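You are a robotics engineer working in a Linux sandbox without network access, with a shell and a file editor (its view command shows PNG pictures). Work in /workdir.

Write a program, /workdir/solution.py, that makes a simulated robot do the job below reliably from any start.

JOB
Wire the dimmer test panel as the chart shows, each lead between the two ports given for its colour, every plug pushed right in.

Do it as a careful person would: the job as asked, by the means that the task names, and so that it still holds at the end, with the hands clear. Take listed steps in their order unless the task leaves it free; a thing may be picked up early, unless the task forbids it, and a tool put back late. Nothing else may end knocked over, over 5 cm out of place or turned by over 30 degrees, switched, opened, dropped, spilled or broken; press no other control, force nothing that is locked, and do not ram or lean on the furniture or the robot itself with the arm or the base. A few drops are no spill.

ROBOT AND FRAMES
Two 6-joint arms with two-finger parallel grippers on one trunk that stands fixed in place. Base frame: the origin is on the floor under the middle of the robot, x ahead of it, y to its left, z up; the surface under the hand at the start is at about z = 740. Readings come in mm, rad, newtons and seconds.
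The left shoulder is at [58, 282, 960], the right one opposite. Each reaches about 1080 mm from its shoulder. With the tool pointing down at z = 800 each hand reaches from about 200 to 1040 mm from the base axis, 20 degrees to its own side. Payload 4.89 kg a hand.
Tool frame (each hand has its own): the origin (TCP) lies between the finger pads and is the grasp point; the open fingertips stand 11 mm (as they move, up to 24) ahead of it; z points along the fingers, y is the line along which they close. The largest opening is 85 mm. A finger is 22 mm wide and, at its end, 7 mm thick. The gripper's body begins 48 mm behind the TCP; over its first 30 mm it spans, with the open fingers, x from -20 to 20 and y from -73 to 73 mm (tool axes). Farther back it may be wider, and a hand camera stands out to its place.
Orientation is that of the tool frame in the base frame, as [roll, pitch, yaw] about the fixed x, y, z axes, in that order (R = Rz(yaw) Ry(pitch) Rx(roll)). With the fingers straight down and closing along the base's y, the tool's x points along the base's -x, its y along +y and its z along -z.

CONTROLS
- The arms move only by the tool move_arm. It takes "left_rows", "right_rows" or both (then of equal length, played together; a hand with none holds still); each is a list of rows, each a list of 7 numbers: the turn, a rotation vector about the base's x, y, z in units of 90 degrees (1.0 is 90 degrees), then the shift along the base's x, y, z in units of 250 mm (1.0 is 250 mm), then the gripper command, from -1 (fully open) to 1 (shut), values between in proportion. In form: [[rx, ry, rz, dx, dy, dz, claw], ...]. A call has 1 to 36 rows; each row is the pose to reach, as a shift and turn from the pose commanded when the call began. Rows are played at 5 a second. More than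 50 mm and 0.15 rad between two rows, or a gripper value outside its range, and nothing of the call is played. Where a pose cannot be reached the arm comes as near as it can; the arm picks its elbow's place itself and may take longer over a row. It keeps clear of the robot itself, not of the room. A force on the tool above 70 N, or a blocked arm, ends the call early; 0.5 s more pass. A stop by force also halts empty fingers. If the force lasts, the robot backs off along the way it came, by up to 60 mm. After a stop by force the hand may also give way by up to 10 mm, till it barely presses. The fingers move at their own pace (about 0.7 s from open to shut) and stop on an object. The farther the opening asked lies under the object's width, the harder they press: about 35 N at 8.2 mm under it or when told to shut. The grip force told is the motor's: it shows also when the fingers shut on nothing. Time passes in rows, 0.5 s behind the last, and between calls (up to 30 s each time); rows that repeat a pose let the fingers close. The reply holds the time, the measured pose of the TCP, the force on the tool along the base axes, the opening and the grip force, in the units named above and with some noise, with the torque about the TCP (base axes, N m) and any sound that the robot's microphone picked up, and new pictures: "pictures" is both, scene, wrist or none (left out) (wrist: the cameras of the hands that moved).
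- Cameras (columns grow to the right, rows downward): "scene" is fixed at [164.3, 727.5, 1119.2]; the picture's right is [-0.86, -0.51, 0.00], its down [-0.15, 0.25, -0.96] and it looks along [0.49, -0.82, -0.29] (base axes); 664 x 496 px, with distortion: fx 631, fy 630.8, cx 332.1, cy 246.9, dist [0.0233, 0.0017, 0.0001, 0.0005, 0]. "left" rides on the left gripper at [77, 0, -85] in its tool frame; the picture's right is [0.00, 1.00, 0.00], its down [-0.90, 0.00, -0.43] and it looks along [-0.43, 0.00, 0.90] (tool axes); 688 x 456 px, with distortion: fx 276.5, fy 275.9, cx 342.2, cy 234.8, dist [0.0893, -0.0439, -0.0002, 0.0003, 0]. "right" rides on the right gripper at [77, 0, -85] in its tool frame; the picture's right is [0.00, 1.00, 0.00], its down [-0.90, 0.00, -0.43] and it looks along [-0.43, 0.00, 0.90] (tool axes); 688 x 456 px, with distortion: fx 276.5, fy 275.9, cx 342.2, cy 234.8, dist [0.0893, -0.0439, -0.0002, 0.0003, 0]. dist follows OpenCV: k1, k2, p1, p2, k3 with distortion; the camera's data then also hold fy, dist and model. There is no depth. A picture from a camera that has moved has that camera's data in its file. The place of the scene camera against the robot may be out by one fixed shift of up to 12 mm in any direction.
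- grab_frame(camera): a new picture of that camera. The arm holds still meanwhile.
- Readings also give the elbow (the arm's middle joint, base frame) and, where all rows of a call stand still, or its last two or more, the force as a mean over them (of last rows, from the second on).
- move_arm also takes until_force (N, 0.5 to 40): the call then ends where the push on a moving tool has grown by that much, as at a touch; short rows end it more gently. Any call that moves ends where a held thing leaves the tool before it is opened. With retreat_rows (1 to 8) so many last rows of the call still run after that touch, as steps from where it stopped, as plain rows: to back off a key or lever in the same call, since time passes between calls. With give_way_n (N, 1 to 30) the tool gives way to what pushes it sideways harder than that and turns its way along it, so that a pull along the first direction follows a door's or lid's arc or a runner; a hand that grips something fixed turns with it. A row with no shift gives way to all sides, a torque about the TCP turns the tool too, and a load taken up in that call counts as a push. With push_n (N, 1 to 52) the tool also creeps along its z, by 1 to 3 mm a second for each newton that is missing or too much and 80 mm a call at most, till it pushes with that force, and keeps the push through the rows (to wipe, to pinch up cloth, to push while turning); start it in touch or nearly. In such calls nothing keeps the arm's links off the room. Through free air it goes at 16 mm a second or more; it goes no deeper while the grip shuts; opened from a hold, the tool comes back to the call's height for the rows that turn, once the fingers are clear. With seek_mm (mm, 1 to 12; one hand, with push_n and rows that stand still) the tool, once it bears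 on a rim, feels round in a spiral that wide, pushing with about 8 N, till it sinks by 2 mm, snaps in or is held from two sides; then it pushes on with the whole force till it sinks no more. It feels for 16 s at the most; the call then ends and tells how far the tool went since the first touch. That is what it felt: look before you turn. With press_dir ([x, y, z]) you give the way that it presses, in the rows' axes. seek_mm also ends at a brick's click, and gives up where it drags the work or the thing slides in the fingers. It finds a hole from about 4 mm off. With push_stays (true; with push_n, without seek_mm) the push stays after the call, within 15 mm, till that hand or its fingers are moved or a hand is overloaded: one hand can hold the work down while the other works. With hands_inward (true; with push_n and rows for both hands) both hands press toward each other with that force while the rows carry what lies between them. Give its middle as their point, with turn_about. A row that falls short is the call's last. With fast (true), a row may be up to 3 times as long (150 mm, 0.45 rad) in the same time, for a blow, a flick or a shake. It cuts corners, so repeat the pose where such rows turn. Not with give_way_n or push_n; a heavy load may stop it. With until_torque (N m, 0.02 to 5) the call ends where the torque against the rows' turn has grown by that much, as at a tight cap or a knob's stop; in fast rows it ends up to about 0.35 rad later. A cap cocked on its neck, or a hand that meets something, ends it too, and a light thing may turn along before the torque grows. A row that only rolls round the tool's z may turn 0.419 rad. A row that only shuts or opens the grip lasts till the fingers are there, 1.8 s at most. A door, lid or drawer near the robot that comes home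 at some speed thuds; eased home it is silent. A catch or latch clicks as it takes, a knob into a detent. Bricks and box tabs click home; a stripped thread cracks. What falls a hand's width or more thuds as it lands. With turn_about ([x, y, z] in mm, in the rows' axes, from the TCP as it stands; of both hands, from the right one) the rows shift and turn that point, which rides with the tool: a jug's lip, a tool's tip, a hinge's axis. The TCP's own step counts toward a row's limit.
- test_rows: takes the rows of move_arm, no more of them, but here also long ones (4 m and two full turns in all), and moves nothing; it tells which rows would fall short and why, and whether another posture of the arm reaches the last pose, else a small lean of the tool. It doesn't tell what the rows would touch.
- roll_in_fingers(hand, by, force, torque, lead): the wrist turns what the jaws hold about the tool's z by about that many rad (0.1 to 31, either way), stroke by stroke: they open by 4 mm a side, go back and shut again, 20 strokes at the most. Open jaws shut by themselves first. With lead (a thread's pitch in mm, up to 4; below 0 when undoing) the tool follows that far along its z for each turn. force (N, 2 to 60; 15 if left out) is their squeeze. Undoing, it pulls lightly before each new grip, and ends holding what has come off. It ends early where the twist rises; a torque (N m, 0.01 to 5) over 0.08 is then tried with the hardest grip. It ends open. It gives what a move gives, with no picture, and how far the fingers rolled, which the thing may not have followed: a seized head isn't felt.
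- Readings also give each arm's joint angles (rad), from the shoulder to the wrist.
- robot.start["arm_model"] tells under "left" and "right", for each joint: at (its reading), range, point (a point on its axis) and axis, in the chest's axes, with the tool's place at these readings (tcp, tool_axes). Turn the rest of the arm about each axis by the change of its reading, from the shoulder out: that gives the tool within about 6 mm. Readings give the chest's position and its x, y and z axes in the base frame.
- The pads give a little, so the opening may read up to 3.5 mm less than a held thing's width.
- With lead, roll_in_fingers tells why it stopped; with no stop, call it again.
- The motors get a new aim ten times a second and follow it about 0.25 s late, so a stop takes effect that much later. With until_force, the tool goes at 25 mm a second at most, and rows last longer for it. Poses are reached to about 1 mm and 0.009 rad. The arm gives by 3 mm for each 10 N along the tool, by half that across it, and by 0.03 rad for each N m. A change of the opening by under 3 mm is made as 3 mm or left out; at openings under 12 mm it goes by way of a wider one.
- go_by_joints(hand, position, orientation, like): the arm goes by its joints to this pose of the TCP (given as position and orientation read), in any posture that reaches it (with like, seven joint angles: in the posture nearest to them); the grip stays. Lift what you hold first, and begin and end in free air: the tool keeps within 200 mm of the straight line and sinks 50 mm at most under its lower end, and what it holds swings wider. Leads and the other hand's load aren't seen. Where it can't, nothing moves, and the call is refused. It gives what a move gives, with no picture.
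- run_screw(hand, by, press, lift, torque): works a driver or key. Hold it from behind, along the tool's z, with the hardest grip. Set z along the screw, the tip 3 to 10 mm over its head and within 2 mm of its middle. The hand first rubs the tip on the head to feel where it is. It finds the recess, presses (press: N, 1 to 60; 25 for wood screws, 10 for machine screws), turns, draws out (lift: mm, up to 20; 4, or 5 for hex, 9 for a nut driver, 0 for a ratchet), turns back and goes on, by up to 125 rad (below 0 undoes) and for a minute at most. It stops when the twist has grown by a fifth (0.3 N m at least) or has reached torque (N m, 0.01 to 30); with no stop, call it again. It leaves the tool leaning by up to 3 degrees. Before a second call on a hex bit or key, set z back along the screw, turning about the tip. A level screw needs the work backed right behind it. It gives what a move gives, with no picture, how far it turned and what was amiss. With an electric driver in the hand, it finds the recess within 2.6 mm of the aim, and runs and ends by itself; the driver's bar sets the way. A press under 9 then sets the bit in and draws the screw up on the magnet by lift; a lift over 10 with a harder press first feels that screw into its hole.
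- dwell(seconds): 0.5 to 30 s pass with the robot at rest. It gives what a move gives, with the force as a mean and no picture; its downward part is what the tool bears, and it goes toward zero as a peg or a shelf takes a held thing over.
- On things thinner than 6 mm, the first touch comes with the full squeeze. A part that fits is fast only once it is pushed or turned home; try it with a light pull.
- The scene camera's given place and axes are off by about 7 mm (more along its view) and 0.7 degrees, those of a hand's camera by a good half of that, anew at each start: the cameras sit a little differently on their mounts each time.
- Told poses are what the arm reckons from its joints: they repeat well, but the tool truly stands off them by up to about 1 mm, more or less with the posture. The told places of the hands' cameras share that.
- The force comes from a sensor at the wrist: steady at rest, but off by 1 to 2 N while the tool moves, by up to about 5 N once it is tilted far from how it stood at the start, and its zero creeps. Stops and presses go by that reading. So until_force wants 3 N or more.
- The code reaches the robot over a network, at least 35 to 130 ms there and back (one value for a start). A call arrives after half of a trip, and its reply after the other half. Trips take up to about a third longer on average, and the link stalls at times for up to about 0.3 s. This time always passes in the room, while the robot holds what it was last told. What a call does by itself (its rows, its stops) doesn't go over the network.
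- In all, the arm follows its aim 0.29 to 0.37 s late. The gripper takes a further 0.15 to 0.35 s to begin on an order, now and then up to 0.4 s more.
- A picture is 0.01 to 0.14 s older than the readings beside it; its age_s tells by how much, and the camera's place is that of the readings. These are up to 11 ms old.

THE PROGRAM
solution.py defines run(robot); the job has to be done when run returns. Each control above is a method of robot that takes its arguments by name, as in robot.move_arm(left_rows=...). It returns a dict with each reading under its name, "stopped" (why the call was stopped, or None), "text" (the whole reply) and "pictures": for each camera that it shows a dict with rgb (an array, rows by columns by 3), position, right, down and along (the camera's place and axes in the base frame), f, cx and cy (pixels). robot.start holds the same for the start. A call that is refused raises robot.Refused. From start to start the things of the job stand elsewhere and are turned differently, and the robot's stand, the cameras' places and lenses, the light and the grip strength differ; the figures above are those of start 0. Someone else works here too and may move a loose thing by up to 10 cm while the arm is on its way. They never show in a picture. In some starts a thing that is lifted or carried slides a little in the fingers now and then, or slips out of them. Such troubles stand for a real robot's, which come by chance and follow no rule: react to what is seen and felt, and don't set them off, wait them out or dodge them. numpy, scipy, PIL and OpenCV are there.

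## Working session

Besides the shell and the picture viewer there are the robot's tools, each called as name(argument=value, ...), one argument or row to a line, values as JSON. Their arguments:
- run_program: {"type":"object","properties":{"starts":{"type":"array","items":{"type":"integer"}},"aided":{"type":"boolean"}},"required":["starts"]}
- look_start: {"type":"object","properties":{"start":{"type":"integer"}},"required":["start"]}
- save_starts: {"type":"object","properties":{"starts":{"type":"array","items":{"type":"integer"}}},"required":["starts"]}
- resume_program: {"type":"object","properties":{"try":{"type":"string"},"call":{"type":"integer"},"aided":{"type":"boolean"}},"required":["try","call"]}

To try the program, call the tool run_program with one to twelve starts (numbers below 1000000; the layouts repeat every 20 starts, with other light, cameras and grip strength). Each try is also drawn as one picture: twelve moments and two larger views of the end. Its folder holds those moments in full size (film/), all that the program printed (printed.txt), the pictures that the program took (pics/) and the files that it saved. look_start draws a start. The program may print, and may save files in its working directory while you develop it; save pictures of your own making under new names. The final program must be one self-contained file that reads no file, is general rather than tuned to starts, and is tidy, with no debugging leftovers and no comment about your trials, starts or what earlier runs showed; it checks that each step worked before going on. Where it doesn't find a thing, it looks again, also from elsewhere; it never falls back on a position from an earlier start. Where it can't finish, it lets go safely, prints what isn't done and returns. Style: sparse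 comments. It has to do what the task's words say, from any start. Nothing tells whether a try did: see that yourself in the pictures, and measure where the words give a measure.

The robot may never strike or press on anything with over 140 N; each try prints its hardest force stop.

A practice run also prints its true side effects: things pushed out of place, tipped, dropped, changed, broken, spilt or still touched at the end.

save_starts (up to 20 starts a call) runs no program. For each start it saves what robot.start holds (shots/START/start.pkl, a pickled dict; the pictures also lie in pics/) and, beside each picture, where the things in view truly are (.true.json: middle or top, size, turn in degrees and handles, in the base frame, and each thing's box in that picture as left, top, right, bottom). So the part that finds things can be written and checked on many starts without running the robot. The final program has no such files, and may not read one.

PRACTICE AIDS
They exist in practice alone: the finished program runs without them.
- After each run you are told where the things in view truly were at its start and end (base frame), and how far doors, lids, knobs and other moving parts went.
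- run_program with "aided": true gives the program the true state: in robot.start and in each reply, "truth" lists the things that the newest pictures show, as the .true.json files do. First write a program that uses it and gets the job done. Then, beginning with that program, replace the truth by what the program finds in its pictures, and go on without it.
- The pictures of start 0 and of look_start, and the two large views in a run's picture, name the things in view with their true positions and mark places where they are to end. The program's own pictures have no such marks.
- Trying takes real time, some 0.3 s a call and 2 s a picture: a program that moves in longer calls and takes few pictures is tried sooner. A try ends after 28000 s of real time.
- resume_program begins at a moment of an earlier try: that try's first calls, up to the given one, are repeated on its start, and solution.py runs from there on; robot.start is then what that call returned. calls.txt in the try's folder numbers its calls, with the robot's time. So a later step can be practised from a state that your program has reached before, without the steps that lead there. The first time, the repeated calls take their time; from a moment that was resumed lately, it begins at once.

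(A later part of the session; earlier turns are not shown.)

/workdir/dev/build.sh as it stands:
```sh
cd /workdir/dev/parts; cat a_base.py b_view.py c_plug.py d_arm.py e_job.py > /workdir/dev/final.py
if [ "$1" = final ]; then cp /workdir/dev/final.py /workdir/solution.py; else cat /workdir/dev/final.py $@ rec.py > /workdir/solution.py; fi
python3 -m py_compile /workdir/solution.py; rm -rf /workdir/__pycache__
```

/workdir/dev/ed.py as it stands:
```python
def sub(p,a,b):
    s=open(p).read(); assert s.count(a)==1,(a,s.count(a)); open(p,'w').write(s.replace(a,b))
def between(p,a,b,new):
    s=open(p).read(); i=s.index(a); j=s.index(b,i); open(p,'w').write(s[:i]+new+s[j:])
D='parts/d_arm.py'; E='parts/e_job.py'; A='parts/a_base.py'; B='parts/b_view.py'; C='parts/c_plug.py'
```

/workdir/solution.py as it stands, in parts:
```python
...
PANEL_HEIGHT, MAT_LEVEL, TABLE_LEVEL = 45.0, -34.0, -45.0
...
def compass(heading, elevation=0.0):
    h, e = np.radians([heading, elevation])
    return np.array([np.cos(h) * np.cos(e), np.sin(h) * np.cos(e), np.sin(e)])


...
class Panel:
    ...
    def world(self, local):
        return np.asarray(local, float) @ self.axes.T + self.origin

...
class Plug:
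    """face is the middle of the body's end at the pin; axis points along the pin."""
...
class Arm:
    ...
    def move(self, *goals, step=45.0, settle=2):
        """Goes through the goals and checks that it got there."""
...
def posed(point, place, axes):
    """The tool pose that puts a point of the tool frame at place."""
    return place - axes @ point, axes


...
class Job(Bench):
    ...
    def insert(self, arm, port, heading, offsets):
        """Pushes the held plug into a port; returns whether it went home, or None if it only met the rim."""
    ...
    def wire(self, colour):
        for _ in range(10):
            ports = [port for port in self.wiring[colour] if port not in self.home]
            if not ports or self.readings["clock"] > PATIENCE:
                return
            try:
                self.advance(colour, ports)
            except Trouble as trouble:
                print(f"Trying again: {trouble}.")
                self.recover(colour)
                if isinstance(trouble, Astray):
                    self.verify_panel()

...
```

```bash
cd /workdir/dev; python3 - <<'EOF'
exec(open('ed.py').read())
sub(E,'''    except Trouble as trouble:
        print(f"Giving up''','''    except (Trouble, robot.Refused) as trouble:
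        print(f"Giving up''')
EOF
sh build.sh; (timeout 400 python3 mock.py 5 0.25 > /tmp/mock5.out 2>&1 & timeout 400 python3 mock.py 4 0.15 > /tmp/mock4.out 2>&1; wait); for s in 4 5; do tail -n 2 /tmp/mock$s.out; grep -E '!!!|Traceback' /tmp/m$s/log.txt | grep -v relax | head -5; grep -c unplug /tmp/m$s/log.txt; done; sh build.sh final; grep -n '#' ../solution.py; awk 'length>125' ../solution.py | wc -l; python3 -m pyflakes ../solution.py 2>&1 | head; sed -n '/    def insert/,$p' ../solution.py | head -n 175
```

```text
Trying again: the plug has slipped out of the left hand.
All leads are wired as the chart shows.
!!! CLOSE right [ 706.  -287.   846.9] 71 50 ['move', 'let_go', 'w']
!!! CLOSE right [ 706.  -287.   846.9] 71 50 ['move', 'let_go', 'w']
!!! CLOSE right [ 706.  -287.   846.9] 71 50 ['move', 'let_go', 'w']
!!! CLOSE right [ 706.  -287.   864.6] 88 50 ['move', 'let_go', 'w']
!!! CLOSE right [ 706.  -287.   882.3] 99 50 ['move', 'let_go', 'w']
1
Trying again: the black plug isn't to be seen in the fingers.
All leads are wired as the chart shows.
0
22:# Panel frame: origin on its top amid the sockets, x to its back, y to its left.
35:# Beside the board the arms keep high, and they keep off the walls.
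41:# Tool frame: the fingertip edge on the camera's side, and the camera.
48:# Height over the panel of the shoulder of a plug that is home.
50:# How far above home a plug stands when it hasn't latched, and when its socket no longer holds it.
52:# Seconds after which nothing new is begun.
269:        # The wood's colour bleeds into dark things.
465:# Points on a plug's outline: along the axis, across it, bulge of the end face, normal (across, along), weight.
627:            # The near rims are lighter above than below; the far rim may be either.
1
python3.13: No module named pyflakes
    def insert(self, arm, port, heading, offsets):
        """Pushes the held plug into a port; returns whether it went home, or None if it only met the rim."""
        tip, socket, ahead = arm.held.tip, arm.panel.socket(port), compass(heading)
        axes, across = tool_axes(heading, -arm.lean), compass(heading + 90)
        clear = socket + 14 * UP
        before = posed(tip, clear + 85 * ahead + 10 * UP, axes)
        arm.move(before, step=20)
        arm.move(posed(tip, clear, axes), step=12)
        for x, y in offsets:
            over = posed(tip, socket + x * ahead + y * across + 2.5 * UP, axes)
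            arm.move(over, step=4, settle=3)
            arm.aim_at(over)
            rest, arm.sounds = arm.force[2], ""
            if self.press(arm, tip, -3.2, 10, rest)[0] < -2.2:
                floor = max((axes @ (tip - APEX))[2] + 0.5, -PIN - 2)
                push = self.press(arm, tip, floor, 21, rest)[1]
                arm.relax()
                return "snap" in arm.sounds and push > 21
            arm.move(over, step=3)
        arm.move(posed(tip, clear, axes), before, step=15)
        return None

    def push_home(self, arm, port, heading):
        """Presses on the plug's shoulder; the height of the fingertips tells whether it is home."""
        socket, axes = arm.panel.socket(port), tool_axes(heading, -45)
        for _ in range(3):
            arm.move(posed(APEX, socket + 42 * UP, axes), step=8)
            arm.grip(7)
            arm.move(posed(APEX, socket + 39 * UP, axes), step=3, settle=3)
            rest = arm.force[2]
            for limit in (26, 36, 48):
                height, _ = self.press(arm, APEX, SHOULDER - 3, limit, rest)
                if height < SHOULDER + 0.9:
                    break
            slid_over = arm.opening > 10 or height < SHOULDER - 1.6
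            arm.relax()
            arm.grip(22)
            if not slid_over:
                break
        arm.move(posed(APEX, socket + 38 * UP, axes), step=5)
        return abs(height - SHOULDER) < 1.6

    def withdraw(self, arm, heading):
        position, axes = backed(arm.aim, 30)
        arm.move((position, axes), (position + 55 * compass(heading, 20), axes), step=15)

    def plug_in(self, arm, colour, port):
        heading = self.lane(arm, port)
        y = np.clip(self.panel.local(self.panel.socket(port) + 85 * compass(heading))[1], -150, 150)
        for anchor in self.standing(colour):
            y = np.clip(y, *self.panel.local(anchor.face)[1] + np.array([-190, 190]))
        station = self.panel.world([-108, y, 0])
        self.carry(arm, colour, station)
        for offsets in ([(0, 0)], [(0, 0), (2, 0), (-2, 0)], [(0, 0), (0, 2), (0, -2), (3.5, 0), (-3.5, 0)]):
            self.measure(arm, colour, port)
            home = self.insert(arm, port, heading, offsets)
            if home is not None:
                break
            arm.move(posed(arm.held.tip, station, self.showing_axes(arm)), step=20)
        else:
            raise Astray(f"the {colour} plug doesn't find its socket")
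        arm.release(22)
        self.seated[port] = colour
        self.trail(arm, colour, port)
        self.panel_checked = False
        self.vain_pushes[port] = 0
        self.finish(arm, port, heading, home)

    def finish(self, arm, port, heading, home):
        """Presses a plug that hasn't snapped home and leaves it; has a look where that isn't felt to work."""
        home = home or self.push_home(arm, port, heading)
        self.withdraw(arm, heading)
        if home:
            self.home.add(port)
        else:
            self.vain_pushes[port] += 1
            self.inspect()

    def press_again(self, port):
        arm = self.nearer_arm(self.panel.socket(port))
        heading = self.lane(arm, port)
        self.park(self.other(arm))
        arm.grip(22)
        self.travel(arm, posed(APEX, arm.panel.socket(port) + 42 * UP + 80 * compass(heading, 15), tool_axes(heading, -45)))
        self.finish(arm, port, heading, False)

    def let_go(self, arm, colour):
        """Lays a plug that is still held on the table before the panel, and takes the hand up."""
        arm.aim = arm.pose
        held, arm.held = arm.held, None
        if held:
            x, y, z = self.panel.local(held.placed(*arm.aim).tip)
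            if arm.opening > 9.5:
                level = tool_axes(self.panel.yaw + 180, 0)
                y = np.mean([y] + [self.panel.local(plug.face)[1] for plug in self.standing(colour)])
                with suppress(Trouble):
                    arm.move((arm.aim[0] + max(30 - z, 0) * UP, arm.aim[1]), step=6)
                    arm.move(posed(held.tip, self.panel.world([-150, y, 30]), arm.aim[1]), step=15)
                    arm.move(*(posed(held.tip, self.panel.world([-200, y, z]), level) for z in (30, TABLE_LEVEL + 9)), step=15)
                x = -185
            self.loose[colour].insert(0, Plug(self.panel.world([x, y, MAT_LEVEL]), compass(180, -20)))
        if arm.opening < 22:
            arm.grip(26)
        if self.margins(arm.aim, arm.opening, self.cables())[0] < 120:
            arm.move(backed(arm.aim, 45), step=10)
            arm.move(raised(arm.aim, 900), step=25)

    def recover(self, colour):
        for arm in sorted(self.arms, key=lambda arm: bool(arm.held)):
            with suppress(Trouble):
                self.let_go(arm, colour)
            with suppress(Trouble):
                self.park(arm)

    def advance(self, colour, ports):
        """One go at getting a plug of this colour home in one of these ports."""
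        port, empty = ports[0], [port for port in ports if port not in self.seated]
        if empty:
            try:
                arm, curl = self.pick(colour)
                return self.plug_in(arm, colour, max(empty, key=lambda port: curl * port[1]))
            except Awkward:
                port = next((port for port, held in self.seated.items() if held == colour), None)
                if port is None or port in self.inspect():
                    raise
        elif self.vain_pushes[port] < 3:
            return self.press_again(port)
        return self.plug_in(self.unplug(port), colour, port)

    def wire(self, colour):
        for _ in range(10):
            ports = [port for port in self.wiring[colour] if port not in self.home]
            if not ports or self.readings["clock"] > PATIENCE:
                return
            try:
                self.advance(colour, ports)
            except Trouble as trouble:
                print(f"Trying again: {trouble}.")
                self.recover(colour)
                if isinstance(trouble, Astray):
                    self.verify_panel()

    def order(self):
        """The leads in the order that keeps a back socket's lane free and drags the fewest over others."""
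        places = {colour: self.panel.local(plugs[0].middle) for colour, plugs in self.loose.items() if plugs}

        def crowding(colours):
            filled, cost = set(), 0
            for colour in colours:
                near_end = 0 if places.get(colour, UP)[1] > 0 else 4
                for row, column in self.wiring[colour]:
                    if row == 1 and (0, column) in filled:
                        cost += 10 if column == near_end else 20 if column in (0, 4) else 40
                    filled.add((row, column))
            pairs = itertools.combinations([places[colour] for colour in colours if colour in places], 2)
            return cost + sum(a[1] * b[1] > 0 and b[0] < a[0] for a, b in pairs)

        return min(itertools.permutations(self.wiring), key=crowding)

    @staticmethod
    def retry(step, *arguments):
        for _ in range(2):
            with suppress(Trouble):
                return step(*arguments)
        return step(*arguments)

    def work(self):
        for arm in self.arms:
            self.retry(self.survey_panel, arm)
            self.wiring = self.wiring or self.retry(self.study_chart, arm)
            with suppress(Trouble):
                self.survey_leads(arm)
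        order = self.order()
        for _ in range(5):
            for colour in order:
```

```bash
cd /workdir/dev; python3 - <<'EOF'
exec(open('ed.py').read())
sub(E,'''            self.loose[colour].insert(0, Plug(self.panel.world([x, y, MAT_LEVEL]), compass(180, -20)))
''','''            if colour:
                self.loose[colour].insert(0, Plug(self.panel.world([x, y, MAT_LEVEL]), compass(180, -20)))
''')
sub(E,'''                    arm.move(*(posed(held.tip, self.panel.world([-200, y, z]), level) for z in (30, TABLE_LEVEL + 9)), step=15)
''','''                    for height in (30, TABLE_LEVEL + 9):
                        arm.move(posed(held.tip, self.panel.world([-200, y, height]), level), step=15)
''')
EOF
sh build.sh final; cp ../solution.py final_v14.py; wc -l ../solution.py; grep -c '_Rec\|pickle\|open(' ../solution.py
```

```text
1424 ../solution.py
0
```

run_program(
  starts=[13,14,16,18,43,127,248,1051,2372,40509,7763,913320],
)

```text
start 13: the program ran to its end; ended at 859 s after 404 calls; force stops 0; side effects: none; picture: runs/014_start13/film.png
truly, at the start (base frame, mm): black test lead middle [524.0, 307.0, 754.0]; black test plug middle [502.0, 214.0, 757.0], turned 171.0 degrees; black test plug middle [546.0, 214.0, 757.0], turned 4.0 degrees; red test lead middle [564.0, -301.0, 754.0]; red test plug middle [542.0, -208.0, 757.0], turned 15.0 degrees; red test plug middle [586.0, -208.0, 757.0], turned 168.0 degrees; yellow test lead middle [724.0, 307.0, 754.0]; yellow test plug middle [702.0, 214.0, 757.0], turned 173.0 degrees; yellow test plug middle [746.0, 214.0, 757.0], turned 6.0 degrees; blue test lead middle [684.0, -301.0, 754.0]; blue test plug middle [662.0, -208.0, 757.0], turned 14.0 degrees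; blue test plug middle [706.0, -208.0, 757.0], turned 16.0 degrees; white test lead middle [624.0, 307.0, 754.0]; white test plug middle [602.0, 214.0, 757.0], turned 171.0 degrees; white test plug middle [646.0, 214.0, 757.0], turned 4.0 degrees; blue t-shirt middle [603.0, 534.0, 786.0], its own corners (two of the hem, then the upper outer ends) [[561.0, 436.0, 742.0], [579.0, 468.0, 741.0], [642.0, 437.0, 770.0], [629.0, 438.0, 744.0]], the middle of its top edge [624.0, 593.0, 819.0], 12% lying open
truly, at the end (base frame, mm): black test lead middle [615.0, 87.0, 878.0]; black test plug middle [621.0, 131.0, 791.0], turned -102.0 degrees; black test plug middle [575.0, 67.0, 791.0], turned -19.0 degrees; red test lead middle [621.0, 72.0, 871.0]; red test plug middle [621.0, 3.0, 791.0], turned -156.0 degrees; red test plug middle [575.0, 131.0, 791.0], turned 178.0 degrees; yellow test lead middle [627.0, -53.0, 865.0]; yellow test plug middle [575.0, 3.0, 791.0], turned -23.0 degrees; yellow test plug middle [621.0, -125.0, 791.0], turned 1.0 degrees; blue test lead middle [628.0, -108.0, 869.0]; blue test plug middle [575.0, -125.0, 791.0], turned -156.0 degrees; blue test plug middle [621.0, -61.0, 791.0], turned -164.0 degrees; white test lead middle [618.0, -2.0, 872.0]; white test plug middle [621.0, 67.0, 791.0], turned -25.0 degrees; white test plug middle [575.0, -61.0, 791.0], turned -4.0 degrees; blue t-shirt middle [603.0, 534.0, 786.0], its own corners (two of the hem, then the upper outer ends) [[561.0, 436.0, 742.0], [579.0, 468.0, 741.0], [642.0, 437.0, 770.0], [629.0, 438.0, 744.0]], the middle of its top edge [624.0, 593.0, 819.0], 12% lying open
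Trying again: the plug has slipped out of the right hand.
All leads are wired as the chart shows.

start 14: the program ran to its end; ended at 1072 s after 478 calls; force stops 0; side effects: none; picture: runs/014_start14/film.png
truly, at the start (base frame, mm): black test lead middle [524.0, 307.0, 754.0]; black test plug middle [502.0, 214.0, 757.0], turned 171.0 degrees; black test plug middle [546.0, 214.0, 757.0], turned 4.0 degrees; red test lead middle [564.0, -300.0, 754.0]; red test plug middle [542.0, -208.0, 757.0], turned 15.0 degrees; red test plug middle [586.0, -208.0, 757.0], turned 168.0 degrees; yellow test lead middle [724.0, 307.0, 754.0]; yellow test plug middle [702.0, 214.0, 757.0], turned 173.0 degrees; yellow test plug middle [746.0, 214.0, 757.0], turned 6.0 degrees; blue test lead middle [684.0, -300.0, 754.0]; blue test plug middle [662.0, -208.0, 757.0], turned 14.0 degrees; blue test plug middle [706.0, -208.0, 757.0], turned 16.0 degrees; white test lead middle [624.0, 307.0, 754.0]; white test plug middle [602.0, 214.0, 757.0], turned 171.0 degrees; white test plug middle [646.0, 214.0, 757.0], turned 4.0 degrees; dimmer test panel middle [639.0, 3.0, 788.0], turned -90.0 degrees
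truly, at the end (base frame, mm): black test lead middle [615.0, 90.0, 878.0]; black test plug middle [621.0, 131.0, 791.0], turned -87.0 degrees; black test plug middle [575.0, 67.0, 791.0], turned -4.0 degrees; red test lead middle [629.0, 77.0, 863.0]; red test plug middle [621.0, 3.0, 791.0], turned -122.0 degrees; red test plug middle [575.0, 131.0, 791.0], turned -178.0 degrees; yellow test lead middle [628.0, -52.0, 864.0]; yellow test plug middle [575.0, 3.0, 791.0], turned -26.0 degrees; yellow test plug middle [621.0, -125.0, 791.0], turned -12.0 degrees; blue test lead middle [629.0, -108.0, 868.0]; blue test plug middle [575.0, -125.0, 791.0], turned -156.0 degrees; blue test plug middle [621.0, -61.0, 791.0], turned -171.0 degrees; white test lead middle [625.0, -6.0, 868.0]; white test plug middle [621.0, 67.0, 791.0], turned -25.0 degrees; white test plug middle [575.0, -61.0, 791.0], turned -21.0 degrees; blue t-shirt middle [602.0, 535.0, 786.0], its own corners (two of the hem, then the upper outer ends) [[560.0, 437.0, 742.0], [578.0, 468.0, 741.0], [642.0, 438.0, 770.0], [628.0, 439.0, 744.0]], the middle of its top edge [624.0, 593.0, 819.0], 12% lying open
Trying again: the plug has slipped out of the left hand.
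Trying again: the plug has slipped out of the right hand.
Trying again: the plug has slipped out of the left hand.
All leads are wired as the chart shows.

start 16: the program ran to its end; ended at 862 s after 410 calls; force stops 0; side effects: none; picture: runs/014_start16/film.png
truly, at the start (base frame, mm): black test lead middle [524.0, 307.0, 754.0]; black test plug middle [502.0, 214.0, 757.0], turned 171.0 degrees; black test plug middle [546.0, 214.0, 757.0], turned 4.0 degrees; red test lead middle [564.0, -301.0, 754.0]; red test plug middle [542.0, -208.0, 757.0], turned 15.0 degrees; red test plug middle [586.0, -208.0, 757.0], turned 168.0 degrees; yellow test lead middle [724.0, 307.0, 754.0]; yellow test plug middle [702.0, 214.0, 757.0], turned 173.0 degrees; yellow test plug middle [746.0, 214.0, 757.0], turned 6.0 degrees; blue test lead middle [684.0, -301.0, 754.0]; blue test plug middle [662.0, -208.0, 757.0], turned 14.0 degrees; blue test plug middle [706.0, -208.0, 757.0], turned 16.0 degrees; white test lead middle [624.0, 307.0, 754.0]; white test plug middle [602.0, 214.0, 757.0], turned 171.0 degrees; white test plug middle [646.0, 214.0, 757.0], turned 4.0 degrees; dimmer test panel middle [639.0, 3.0, 788.0], turned -90.0 degrees
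truly, at the end (base frame, mm): black test lead middle [614.0, 91.0, 879.0]; black test plug middle [621.0, 131.0, 791.0], turned -102.0 degrees; black test plug middle [575.0, 67.0, 791.0], turned 27.0 degrees; red test lead middle [621.0, 72.0, 871.0]; red test plug middle [621.0, 3.0, 791.0], turned -157.0 degrees; red test plug middle [575.0, 131.0, 791.0], turned 178.0 degrees; yellow test lead middle [627.0, -53.0, 865.0]; yellow test plug middle [575.0, 3.0, 791.0], turned -20.0 degrees; yellow test plug middle [621.0, -125.0, 791.0], turned -18.0 degrees; blue test lead middle [628.0, -108.0, 869.0]; blue test plug middle [575.0, -125.0, 791.0], turned -156.0 degrees; blue test plug middle [621.0, -61.0, 791.0], turned -173.0 degrees; white test lead middle [619.0, -2.0, 872.0]; white test plug middle [621.0, 67.0, 791.0], turned -23.0 degrees; white test plug middle [575.0, -61.0, 791.0], turned 1.0 degrees; blue t-shirt middle [603.0, 534.0, 786.0], its own corners (two of the hem, then the upper outer ends) [[561.0, 436.0, 742.0], [579.0, 468.0, 741.0], [642.0, 437.0, 770.0], [629.0, 438.0, 744.0]], the middle of its top edge [624.0, 593.0, 819.0], 12% lying open
All leads are wired as the chart shows.

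start 18: the program ran to its end; ended at 882 s after 406 calls; force stops 0; side effects: none; picture: runs/014_start18/film.png
truly, at the start (base frame, mm): black test lead middle [524.0, 307.0, 754.0]; black test plug middle [502.0, 214.0, 757.0], turned 171.0 degrees; black test plug middle [546.0, 214.0, 757.0], turned 4.0 degrees; red test lead middle [564.0, -301.0, 754.0]; red test plug middle [542.0, -208.0, 757.0], turned 15.0 degrees; red test plug middle [586.0, -208.0, 757.0], turned 168.0 degrees; yellow test lead middle [724.0, 307.0, 754.0]; yellow test plug middle [702.0, 214.0, 757.0], turned 173.0 degrees; yellow test plug middle [746.0, 214.0, 757.0], turned 6.0 degrees; blue test lead middle [684.0, -301.0, 754.0]; blue test plug middle [662.0, -208.0, 757.0], turned 14.0 degrees; blue test plug middle [706.0, -208.0, 757.0], turned 16.0 degrees; white test lead middle [624.0, 307.0, 754.0]; white test plug middle [602.0, 214.0, 757.0], turned 171.0 degrees; white test plug middle [646.0, 214.0, 757.0], turned 4.0 degrees; dimmer test panel middle [639.0, 3.0, 788.0], turned -90.0 degrees
truly, at the end (base frame, mm): black test lead middle [613.0, 91.0, 879.0]; black test plug middle [621.0, 131.0, 791.0], turned -103.0 degrees; black test plug middle [575.0, 67.0, 791.0], turned 1.0 degrees; red test lead middle [622.0, 72.0, 871.0]; red test plug middle [621.0, 3.0, 791.0], turned -157.0 degrees; red test plug middle [575.0, 131.0, 791.0], turned 179.0 degrees; yellow test lead middle [627.0, -52.0, 865.0]; yellow test plug middle [575.0, 3.0, 791.0], turned -13.0 degrees; yellow test plug middle [621.0, -125.0, 791.0], turned 3.0 degrees; blue test lead middle [629.0, -108.0, 868.0]; blue test plug middle [575.0, -125.0,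 791.0], turned -158.0 degrees; blue test plug middle [621.0, -61.0, 791.0], turned -173.0 degrees; white test lead middle [619.0, -2.0, 872.0]; white test plug middle [621.0, 67.0, 791.0], turned -24.0 degrees; white test plug middle [575.0, -61.0, 791.0], turned 2.0 degrees; blue t-shirt middle [603.0, 534.0, 786.0], its own corners (two of the hem, then the upper outer ends) [[561.0, 436.0, 742.0], [579.0, 468.0, 741.0], [642.0, 437.0, 770.0], [629.0, 438.0, 744.0]], the middle of its top edge [624.0, 593.0, 819.0], 12% lying open
All leads are wired as the chart shows.

start 43: the program ran to its end; ended at 887 s after 411 calls; force stops 0; side effects: none; picture: runs/014_start43/film.png
truly, at the start (base frame, mm): black test lead middle [574.0, 257.0, 754.0]; black test plug middle [552.0, 164.0, 757.0], turned 171.0 degrees; black test plug middle [596.0, 164.0, 757.0], turned 4.0 degrees; red test lead middle [614.0, -350.0, 754.0]; red test plug middle [592.0, -258.0, 757.0], turned 15.0 degrees; red test plug middle [636.0, -258.0, 757.0], turned 168.0 degrees; yellow test lead middle [774.0, 257.0, 754.0]; yellow test plug middle [752.0, 164.0, 757.0], turned 173.0 degrees; yellow test plug middle [796.0, 164.0, 757.0], turned 6.0 degrees; blue test lead middle [734.0, -350.0, 754.0]; blue test plug middle [712.0, -258.0, 757.0], turned 14.0 degrees; blue test plug middle [756.0, -258.0, 757.0], turned 16.0 degrees; white test lead middle [674.0, 257.0, 754.0]; white test plug middle [652.0, 164.0, 757.0], turned 171.0 degrees; white test plug middle [696.0, 164.0, 757.0], turned 4.0 degrees; dimmer test panel middle [689.0, -47.0, 788.0], turned -90.0 degrees
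truly, at the end (base frame, mm): black test lead middle [663.0, 41.0, 880.0]; black test plug middle [671.0, 81.0, 791.0], turned -103.0 degrees; black test plug middle [625.0, 17.0, 791.0], turned -1.0 degrees; red test lead middle [674.0, 24.0, 868.0]; red test plug middle [671.0, -47.0, 791.0], turned -156.0 degrees; red test plug middle [625.0, 81.0, 791.0], turned -179.0 degrees; yellow test lead middle [677.0, -102.0, 866.0]; yellow test plug middle [625.0, -47.0, 791.0], turned -18.0 degrees; yellow test plug middle [671.0, -175.0, 791.0], turned -1.0 degrees; blue test lead middle [678.0, -158.0, 869.0]; blue test plug middle [625.0, -175.0, 791.0], turned -157.0 degrees; blue test plug middle [671.0, -111.0, 791.0], turned -173.0 degrees; white test lead middle [665.0, -49.0, 874.0]; white test plug middle [671.0, 17.0, 791.0], turned -23.0 degrees; white test plug middle [625.0, -111.0, 791.0], turned -1.0 degrees; blue t-shirt middle [653.0, 485.0, 786.0], its own corners (two of the hem, then the upper outer ends) [[610.0, 387.0, 742.0], [628.0, 418.0, 741.0], [692.0, 388.0, 770.0], [678.0, 389.0, 744.0]], the middle of its top edge [674.0, 543.0, 819.0], 12% lying open
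All leads are wired as the chart shows.

start 127: the program ran to its end; ended at 957 s after 449 calls; force stops 0; side effects: none; picture: runs/014_start127/film.png
truly, at the start (base frame, mm): black test lead middle [524.0, 307.0, 754.0]; black test plug middle [502.0, 214.0, 757.0], turned 171.0 degrees; black test plug middle [546.0, 214.0, 757.0], turned 4.0 degrees; red test lead middle [564.0, -301.0, 754.0]; red test plug middle [542.0, -208.0, 757.0], turned 15.0 degrees; red test plug middle [586.0, -208.0, 757.0], turned 168.0 degrees; yellow test lead middle [724.0, 307.0, 754.0]; yellow test plug middle [702.0, 214.0, 757.0], turned 173.0 degrees; yellow test plug middle [746.0, 214.0, 757.0], turned 6.0 degrees; blue test lead middle [684.0, -301.0, 754.0]; blue test plug middle [662.0, -208.0, 757.0], turned 14.0 degrees; blue test plug middle [706.0, -208.0, 757.0], turned 16.0 degrees; white test lead middle [624.0, 307.0, 754.0]; white test plug middle [602.0, 214.0, 757.0], turned 171.0 degrees; white test plug middle [646.0, 214.0, 757.0], turned 4.0 degrees; dimmer test panel middle [639.0, 3.0, 788.0], turned -90.0 degrees
truly, at the end (base frame, mm): black test lead middle [613.0, 91.0, 880.0]; black test plug middle [621.0, 131.0, 791.0], turned -103.0 degrees; black test plug middle [575.0, 67.0, 791.0], turned 1.0 degrees; red test lead middle [622.0, 72.0, 871.0]; red test plug middle [621.0, 3.0, 791.0], turned -156.0 degrees; red test plug middle [575.0, 131.0, 791.0], turned 180.0 degrees; yellow test lead middle [626.0, -53.0, 866.0]; yellow test plug middle [575.0, 3.0, 791.0], turned -20.0 degrees; yellow test plug middle [621.0, -125.0, 791.0], turned 0.0 degrees; blue test lead middle [628.0, -108.0, 869.0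]; blue test plug middle [575.0, -125.0, 791.0], turned -157.0 degrees; blue test plug middle [621.0, -61.0, 791.0], turned -172.0 degrees; white test lead middle [619.0, -2.0, 872.0]; white test plug middle [621.0, 67.0, 791.0], turned -22.0 degrees; white test plug middle [575.0, -61.0, 791.0], turned -1.0 degrees; blue t-shirt middle [603.0, 534.0, 786.0], its own corners (two of the hem, then the upper outer ends) [[561.0, 436.0, 742.0], [579.0, 468.0, 741.0], [642.0, 437.0, 770.0], [629.0, 438.0, 744.0]], the middle of its top edge [624.0, 593.0, 819.0], 12% lying open
Trying again: the plug has slipped out of the left hand.
All leads are wired as the chart shows.

start 248: the program ran to its end; ended at 952 s after 436 calls; force stops 0; side effects: none; picture: runs/014_start248/film.png
truly, at the start (base frame, mm): black test lead middle [524.0, 307.0, 754.0]; black test plug middle [502.0, 214.0, 757.0], turned 171.0 degrees; black test plug middle [546.0, 214.0, 757.0], turned 4.0 degrees; red test lead middle [564.0, -301.0, 754.0]; red test plug middle [542.0, -208.0, 757.0], turned 15.0 degrees; red test plug middle [586.0, -208.0, 757.0], turned 168.0 degrees; yellow test lead middle [724.0, 307.0, 754.0]; yellow test plug middle [702.0, 214.0, 757.0], turned 173.0 degrees; yellow test plug middle [746.0, 214.0, 757.0], turned 6.0 degrees; blue test lead middle [684.0, -301.0, 754.0]; blue test plug middle [662.0, -208.0, 757.0], turned 14.0 degrees; blue test plug middle [706.0, -208.0, 757.0], turned 16.0 degrees; white test lead middle [624.0, 307.0, 754.0]; white test plug middle [602.0, 214.0, 757.0], turned 171.0 degrees; white test plug middle [646.0, 214.0, 757.0], turned 4.0 degrees; dimmer test panel middle [639.0, 3.0, 788.0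], turned -90.0 degrees
truly, at the end (base frame, mm): black test lead middle [612.0, 91.0, 880.0]; black test plug middle [621.0, 131.0, 791.0], turned -103.0 degrees; black test plug middle [575.0, 67.0, 791.0], turned 13.0 degrees; red test lead middle [621.0, 72.0, 871.0]; red test plug middle [621.0, 3.0, 791.0], turned -158.0 degrees; red test plug middle [575.0, 131.0, 791.0], turned 178.0 degrees; yellow test lead middle [626.0, -53.0, 867.0]; yellow test plug middle [575.0, 3.0, 791.0], turned -23.0 degrees; yellow test plug middle [621.0, -125.0, 791.0], turned 3.0 degrees; blue test lead middle [626.0, -107.0, 871.0]; blue test plug middle [575.0, -125.0, 791.0], turned -167.0 degrees; blue test plug middle [621.0, -61.0, 791.0], turned -167.0 degrees; white test lead middle [618.0, -2.0, 872.0]; white test plug middle [621.0, 67.0, 791.0], turned -24.0 degrees; white test plug middle [575.0, -61.0, 791.0], turned -1.0 degrees; blue t-shirt middle [603.0, 534.0, 786.0], its own corners (two of the hem, then the upper outer ends) [[561.0, 436.0, 742.0], [579.0, 468.0, 741.0], [642.0, 437.0, 770.0], [629.0, 438.0, 744.0]], the middle of its top edge [624.0, 593.0, 819.0], 12% lying open
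Trying again: the plug has slipped out of the right hand.
All leads are wired as the chart shows.

start 1051: the program ran to its end; ended at 907 s after 406 calls; force stops 0; side effects: none; picture: runs/014_start1051/film.png
truly, at the start (base frame, mm): black test lead middle [524.0, 307.0, 754.0]; black test plug middle [502.0, 214.0, 757.0], turned 171.0 degrees; black test plug middle [546.0, 214.0, 757.0], turned 4.0 degrees; red test lead middle [564.0, -300.0, 754.0]; red test plug middle [542.0, -208.0, 757.0], turned 15.0 degrees; red test plug middle [586.0, -208.0, 757.0], turned 168.0 degrees; yellow test lead middle [724.0, 307.0, 754.0]; yellow test plug middle [702.0, 214.0, 757.0], turned 173.0 degrees; yellow test plug middle [746.0, 214.0, 757.0], turned 6.0 degrees; blue test lead middle [684.0, -300.0, 754.0]; blue test plug middle [662.0, -208.0, 757.0], turned 14.0 degrees; blue test plug middle [706.0, -208.0, 757.0], turned 16.0 degrees; white test lead middle [624.0, 307.0, 754.0]; white test plug middle [602.0, 214.0, 757.0], turned 171.0 degrees; white test plug middle [646.0, 214.0, 757.0], turned 4.0 degrees; dimmer test panel middle [639.0, 3.0, 788.0], turned -90.0 degrees
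truly, at the end (base frame, mm): black test lead middle [614.0, 90.0, 879.0]; black test plug middle [621.0, 131.0, 791.0], turned -103.0 degrees; black test plug middle [575.0, 67.0, 791.0], turned -4.0 degrees; red test lead middle [621.0, 72.0, 871.0]; red test plug middle [621.0, 4.0, 791.0], turned -159.0 degrees; red test plug middle [575.0, 131.0, 791.0], turned 178.0 degrees; yellow test lead middle [627.0, -52.0, 866.0]; yellow test plug middle [575.0, 3.0, 791.0], turned -13.0 degrees; yellow test plug middle [621.0, -125.0, 791.0], turned -2.0 degrees; blue test lead middle [628.0, -107.0, 869.0]; blue test plug middle [575.0, -125.0, 791.0], turned -155.0 degrees; blue test plug middle [621.0, -61.0, 791.0], turned -169.0 degrees; white test lead middle [618.0, -2.0, 872.0]; white test plug middle [621.0, 67.0, 791.0], turned -24.0 degrees; white test plug middle [575.0, -61.0, 791.0], turned 0.0 degrees; blue t-shirt middle [602.0, 535.0, 786.0], its own corners (two of the hem, then the upper outer ends) [[560.0, 437.0, 742.0], [578.0, 468.0, 741.0], [642.0, 438.0, 770.0], [628.0, 439.0, 744.0]], the middle of its top edge [624.0, 593.0, 819.0], 12% lying open
All leads are wired as the chart shows.

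start 2372: the program ran to its end; ended at 858 s after 391 calls; force stops 0; side effects: none; picture: runs/014_start2372/film.png
truly, at the start (base frame, mm): black test lead middle [524.0, 307.0, 754.0]; black test plug middle [502.0, 214.0, 757.0], turned 171.0 degrees; black test plug middle [546.0, 214.0, 757.0], turned 4.0 degrees; red test lead middle [564.0, -301.0, 754.0]; red test plug middle [542.0, -208.0, 757.0], turned 15.0 degrees; red test plug middle [586.0, -208.0, 757.0], turned 168.0 degrees; yellow test lead middle [724.0, 307.0, 754.0]; yellow test plug middle [702.0, 214.0, 757.0], turned 173.0 degrees; yellow test plug middle [746.0, 214.0, 757.0], turned 6.0 degrees; blue test lead middle [684.0, -301.0, 754.0]; blue test plug middle [662.0, -208.0, 757.0], turned 14.0 degrees; blue test plug middle [706.0, -208.0, 757.0], turned 16.0 degrees; white test lead middle [624.0, 307.0, 754.0]; white test plug middle [602.0, 214.0, 757.0], turned 171.0 degrees; white test plug middle [646.0, 214.0, 757.0], turned 4.0 degrees; blue t-shirt middle [603.0, 534.0, 786.0], its own corners (two of the hem, then the upper outer ends) [[561.0, 436.0, 742.0], [579.0, 468.0, 741.0], [642.0, 437.0, 770.0], [629.0, 438.0, 744.0]], the middle of its top edge [624.0, 593.0, 819.0], 12% lying open
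truly, at the end (base frame, mm): black test lead middle [614.0, 90.0, 879.0]; black test plug middle [621.0, 131.0, 791.0], turned -103.0 degrees; black test plug middle [575.0, 67.0, 791.0], turned 0.0 degrees; red test lead middle [621.0, 72.0, 871.0]; red test plug middle [621.0, 3.0, 791.0], turned -158.0 degrees; red test plug middle [575.0, 131.0, 791.0], turned 180.0 degrees; yellow test lead middle [627.0, -52.0, 865.0]; yellow test plug middle [575.0, 3.0, 791.0], turned -12.0 degrees; yellow test plug middle [621.0, -125.0, 791.0], turned 1.0 degrees; blue test lead middle [629.0, -109.0, 868.0]; blue test plug middle [575.0, -125.0, 791.0], turned -156.0 degrees; blue test plug middle [621.0, -61.0, 791.0], turned -172.0 degrees; white test lead middle [618.0, -2.0, 872.0]; white test plug middle [621.0, 67.0, 791.0], turned -23.0 degrees; white test plug middle [575.0, -61.0, 791.0], turned 2.0 degrees; blue t-shirt middle [603.0, 534.0, 786.0], its own corners (two of the hem, then the upper outer ends) [[561.0, 436.0, 742.0], [579.0, 468.0, 741.0], [642.0, 437.0, 770.0], [629.0, 438.0, 744.0]], the middle of its top edge [624.0, 593.0, 819.0], 12% lying open
All leads are wired as the chart shows.

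start 40509: the program ran to its end; ended at 838 s after 384 calls; force stops 0; side effects: none; picture: runs/014_start40509/film.png
truly, at the start (base frame, mm): black test lead middle [524.0, 307.0, 754.0]; black test plug middle [502.0, 214.0, 757.0], turned 171.0 degrees; black test plug middle [546.0, 214.0, 757.0], turned 4.0 degrees; red test lead middle [564.0, -301.0, 754.0]; red test plug middle [542.0, -208.0, 757.0], turned 15.0 degrees; red test plug middle [586.0, -208.0, 757.0], turned 168.0 degrees; yellow test lead middle [724.0, 307.0, 754.0]; yellow test plug middle [702.0, 214.0, 757.0], turned 173.0 degrees; yellow test plug middle [746.0, 214.0, 757.0], turned 6.0 degrees; blue test lead middle [684.0, -301.0, 754.0]; blue test plug middle [662.0, -208.0, 757.0], turned 14.0 degrees; blue test plug middle [706.0, -208.0, 757.0], turned 16.0 degrees; white test lead middle [624.0, 307.0, 754.0]; white test plug middle [602.0, 214.0, 757.0], turned 171.0 degrees; white test plug middle [646.0, 214.0, 757.0], turned 4.0 degrees; dimmer test panel middle [639.0, 3.0, 788.0], turned -90.0 degrees
truly, at the end (base frame, mm): black test lead middle [614.0, 90.0, 879.0]; black test plug middle [621.0, 131.0, 791.0], turned -103.0 degrees; black test plug middle [575.0, 67.0, 791.0], turned 6.0 degrees; red test lead middle [621.0, 72.0, 871.0]; red test plug middle [621.0, 3.0, 791.0], turned -159.0 degrees; red test plug middle [575.0, 131.0, 791.0], turned 179.0 degrees; yellow test lead middle [627.0, -52.0, 866.0]; yellow test plug middle [575.0, 3.0, 791.0], turned -18.0 degrees; yellow test plug middle [621.0, -125.0, 791.0], turned 3.0 degrees; blue test lead middle [628.0, -108.0, 869.0]; blue test plug middle [575.0, -125.0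, 791.0], turned -157.0 degrees; blue test plug middle [621.0, -61.0, 791.0], turned -171.0 degrees; white test lead middle [619.0, -2.0, 872.0]; white test plug middle [621.0, 67.0, 791.0], turned -24.0 degrees; white test plug middle [575.0, -61.0, 791.0], turned 2.0 degrees
All leads are wired as the chart shows.

start 7763: the program ran to its end; ended at 869 s after 400 calls; force stops 0; side effects: none; picture: runs/014_start7763/film.png
truly, at the start (base frame, mm): black test lead middle [574.0, 257.0, 754.0]; black test plug middle [552.0, 164.0, 757.0], turned 171.0 degrees; black test plug middle [596.0, 164.0, 757.0], turned 4.0 degrees; red test lead middle [614.0, -351.0, 754.0]; red test plug middle [592.0, -258.0, 757.0], turned 15.0 degrees; red test plug middle [636.0, -258.0, 757.0], turned 168.0 degrees; yellow test lead middle [774.0, 257.0, 754.0]; yellow test plug middle [752.0, 164.0, 757.0], turned 173.0 degrees; yellow test plug middle [796.0, 164.0, 757.0], turned 6.0 degrees; blue test lead middle [734.0, -351.0, 754.0]; blue test plug middle [712.0, -258.0, 757.0], turned 14.0 degrees; blue test plug middle [756.0, -258.0, 757.0], turned 16.0 degrees; white test lead middle [674.0, 257.0, 754.0]; white test plug middle [652.0, 164.0, 757.0], turned 171.0 degrees; white test plug middle [696.0, 164.0, 757.0], turned 4.0 degrees; dimmer test panel middle [689.0, -47.0, 788.0], turned -90.0 degrees
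truly, at the end (base frame, mm): black test lead middle [664.0, 40.0, 879.0]; black test plug middle [671.0, 81.0, 791.0], turned -102.0 degrees; black test plug middle [625.0, 17.0, 791.0], turned 1.0 degrees; red test lead middle [673.0, 23.0, 869.0]; red test plug middle [671.0, -47.0, 791.0], turned -154.0 degrees; red test plug middle [625.0, 81.0, 791.0], turned 180.0 degrees; yellow test lead middle [678.0, -102.0, 864.0]; yellow test plug middle [625.0, -47.0, 791.0], turned -19.0 degrees; yellow test plug middle [671.0, -175.0, 791.0], turned 3.0 degrees; blue test lead middle [679.0, -158.0, 868.0]; blue test plug middle [625.0, -175.0, 791.0], turned -156.0 degrees; blue test plug middle [671.0, -111.0, 791.0], turned -172.0 degrees; white test lead middle [665.0, -50.0, 874.0]; white test plug middle [671.0, 17.0, 791.0], turned -22.0 degrees; white test plug middle [625.0, -111.0, 791.0], turned 3.0 degrees; blue t-shirt middle [653.0, 484.0, 786.0], its own corners (two of the hem, then the upper outer ends) [[611.0, 386.0, 742.0], [629.0, 418.0, 741.0], [692.0, 387.0, 770.0], [679.0, 388.0, 744.0]], the middle of its top edge [674.0, 543.0, 819.0], 12% lying open
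All leads are wired as the chart shows.

start 913320: the program ran to its end; ended at 877 s after 394 calls; force stops 0; side effects: none; picture: runs/014_start913320/film.png
truly, at the start (base frame, mm): black test lead middle [524.0, 307.0, 754.0]; black test plug middle [502.0, 214.0, 757.0], turned 171.0 degrees; black test plug middle [546.0, 214.0, 757.0], turned 4.0 degrees; red test lead middle [564.0, -301.0, 754.0]; red test plug middle [542.0, -208.0, 757.0], turned 15.0 degrees; red test plug middle [586.0, -208.0, 757.0], turned 168.0 degrees; yellow test lead middle [724.0, 307.0, 754.0]; yellow test plug middle [702.0, 214.0, 757.0], turned 173.0 degrees; yellow test plug middle [746.0, 214.0, 757.0], turned 6.0 degrees; blue test lead middle [684.0, -301.0, 754.0]; blue test plug middle [662.0, -208.0, 757.0], turned 14.0 degrees; blue test plug middle [706.0, -208.0, 757.0], turned 16.0 degrees; white test lead middle [624.0, 307.0, 754.0]; white test plug middle [602.0, 214.0, 757.0], turned 171.0 degrees; white test plug middle [646.0, 214.0, 757.0], turned 4.0 degrees; dimmer test panel middle [639.0, 3.0, 788.0], turned -90.0 degrees
truly, at the end (base frame, mm): black test lead middle [614.0, 90.0, 879.0]; black test plug middle [621.0, 131.0, 791.0], turned -103.0 degrees; black test plug middle [575.0, 67.0, 791.0], turned -2.0 degrees; red test lead middle [621.0, 72.0, 871.0]; red test plug middle [621.0, 3.0, 791.0], turned -158.0 degrees; red test plug middle [575.0, 131.0, 791.0], turned 180.0 degrees; yellow test lead middle [627.0, -53.0, 865.0]; yellow test plug middle [575.0, 3.0, 791.0], turned -24.0 degrees; yellow test plug middle [621.0, -125.0, 791.0], turned -1.0 degrees; blue test lead middle [628.0, -108.0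, 869.0]; blue test plug middle [575.0, -125.0, 791.0], turned -155.0 degrees; blue test plug middle [621.0, -61.0, 791.0], turned -171.0 degrees; white test lead middle [618.0, -2.0, 872.0]; white test plug middle [621.0, 67.0, 791.0], turned -24.0 degrees; white test plug middle [575.0, -61.0, 791.0], turned 2.0 degrees; blue t-shirt middle [603.0, 534.0, 786.0], its own corners (two of the hem, then the upper outer ends) [[561.0, 436.0, 742.0], [579.0, 468.0, 741.0], [642.0, 437.0, 770.0], [629.0, 438.0, 744.0]], the middle of its top edge [624.0, 593.0, 819.0], 12% lying open
All leads are wired as the chart shows.
```

```bash
cd /workdir; cmp solution.py dev/final_v14.py && echo same; python3 - <<'EOF'
import glob,cv2,os,numpy as np
tiles=[]
for d in sorted(glob.glob('runs/014_*')):
    f=sorted([x for x in glob.glob(d+'/pics/*.png') if not os.path.basename(x).startswith('000')],key=lambda x:int(os.path.basename(x).split('_')[0]))
    a=cv2.imread(f[7])[::-1,::-1][130:400,190:500]; b=cv2.imread(f[-10])[::-1,::-1][20:290,230:660]
    t=np.hstack([a,b]); t=cv2.resize(t,None,fx=.72,fy=.72,interpolation=cv2.INTER_AREA); cv2.putText(t,d.split('start')[1],(4,16),0,.55,(0,255,255),2); tiles.append(t)
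cv2.imwrite('/tmp/a.png',np.vstack([np.hstack(tiles[i:i+3]) for i in range(0,12,3)]))
EOF
for s in 13 14 127 248; do echo == $s; grep -ic 'thud' runs/014_start$s/calls.txt; grep -i 'left the tool\|thud' runs/014_start$s/calls.txt | cut -c1-170 | head -n 5; done; head -n 3 runs/014_start14/calls.txt | cut -c1-200
```

```text
same
== 13
0
== 14
0
== 127
0
== 248
0
1 2.6 s move_arm
2 5.2 s move_arm
3 5.4 s grab_frame
```

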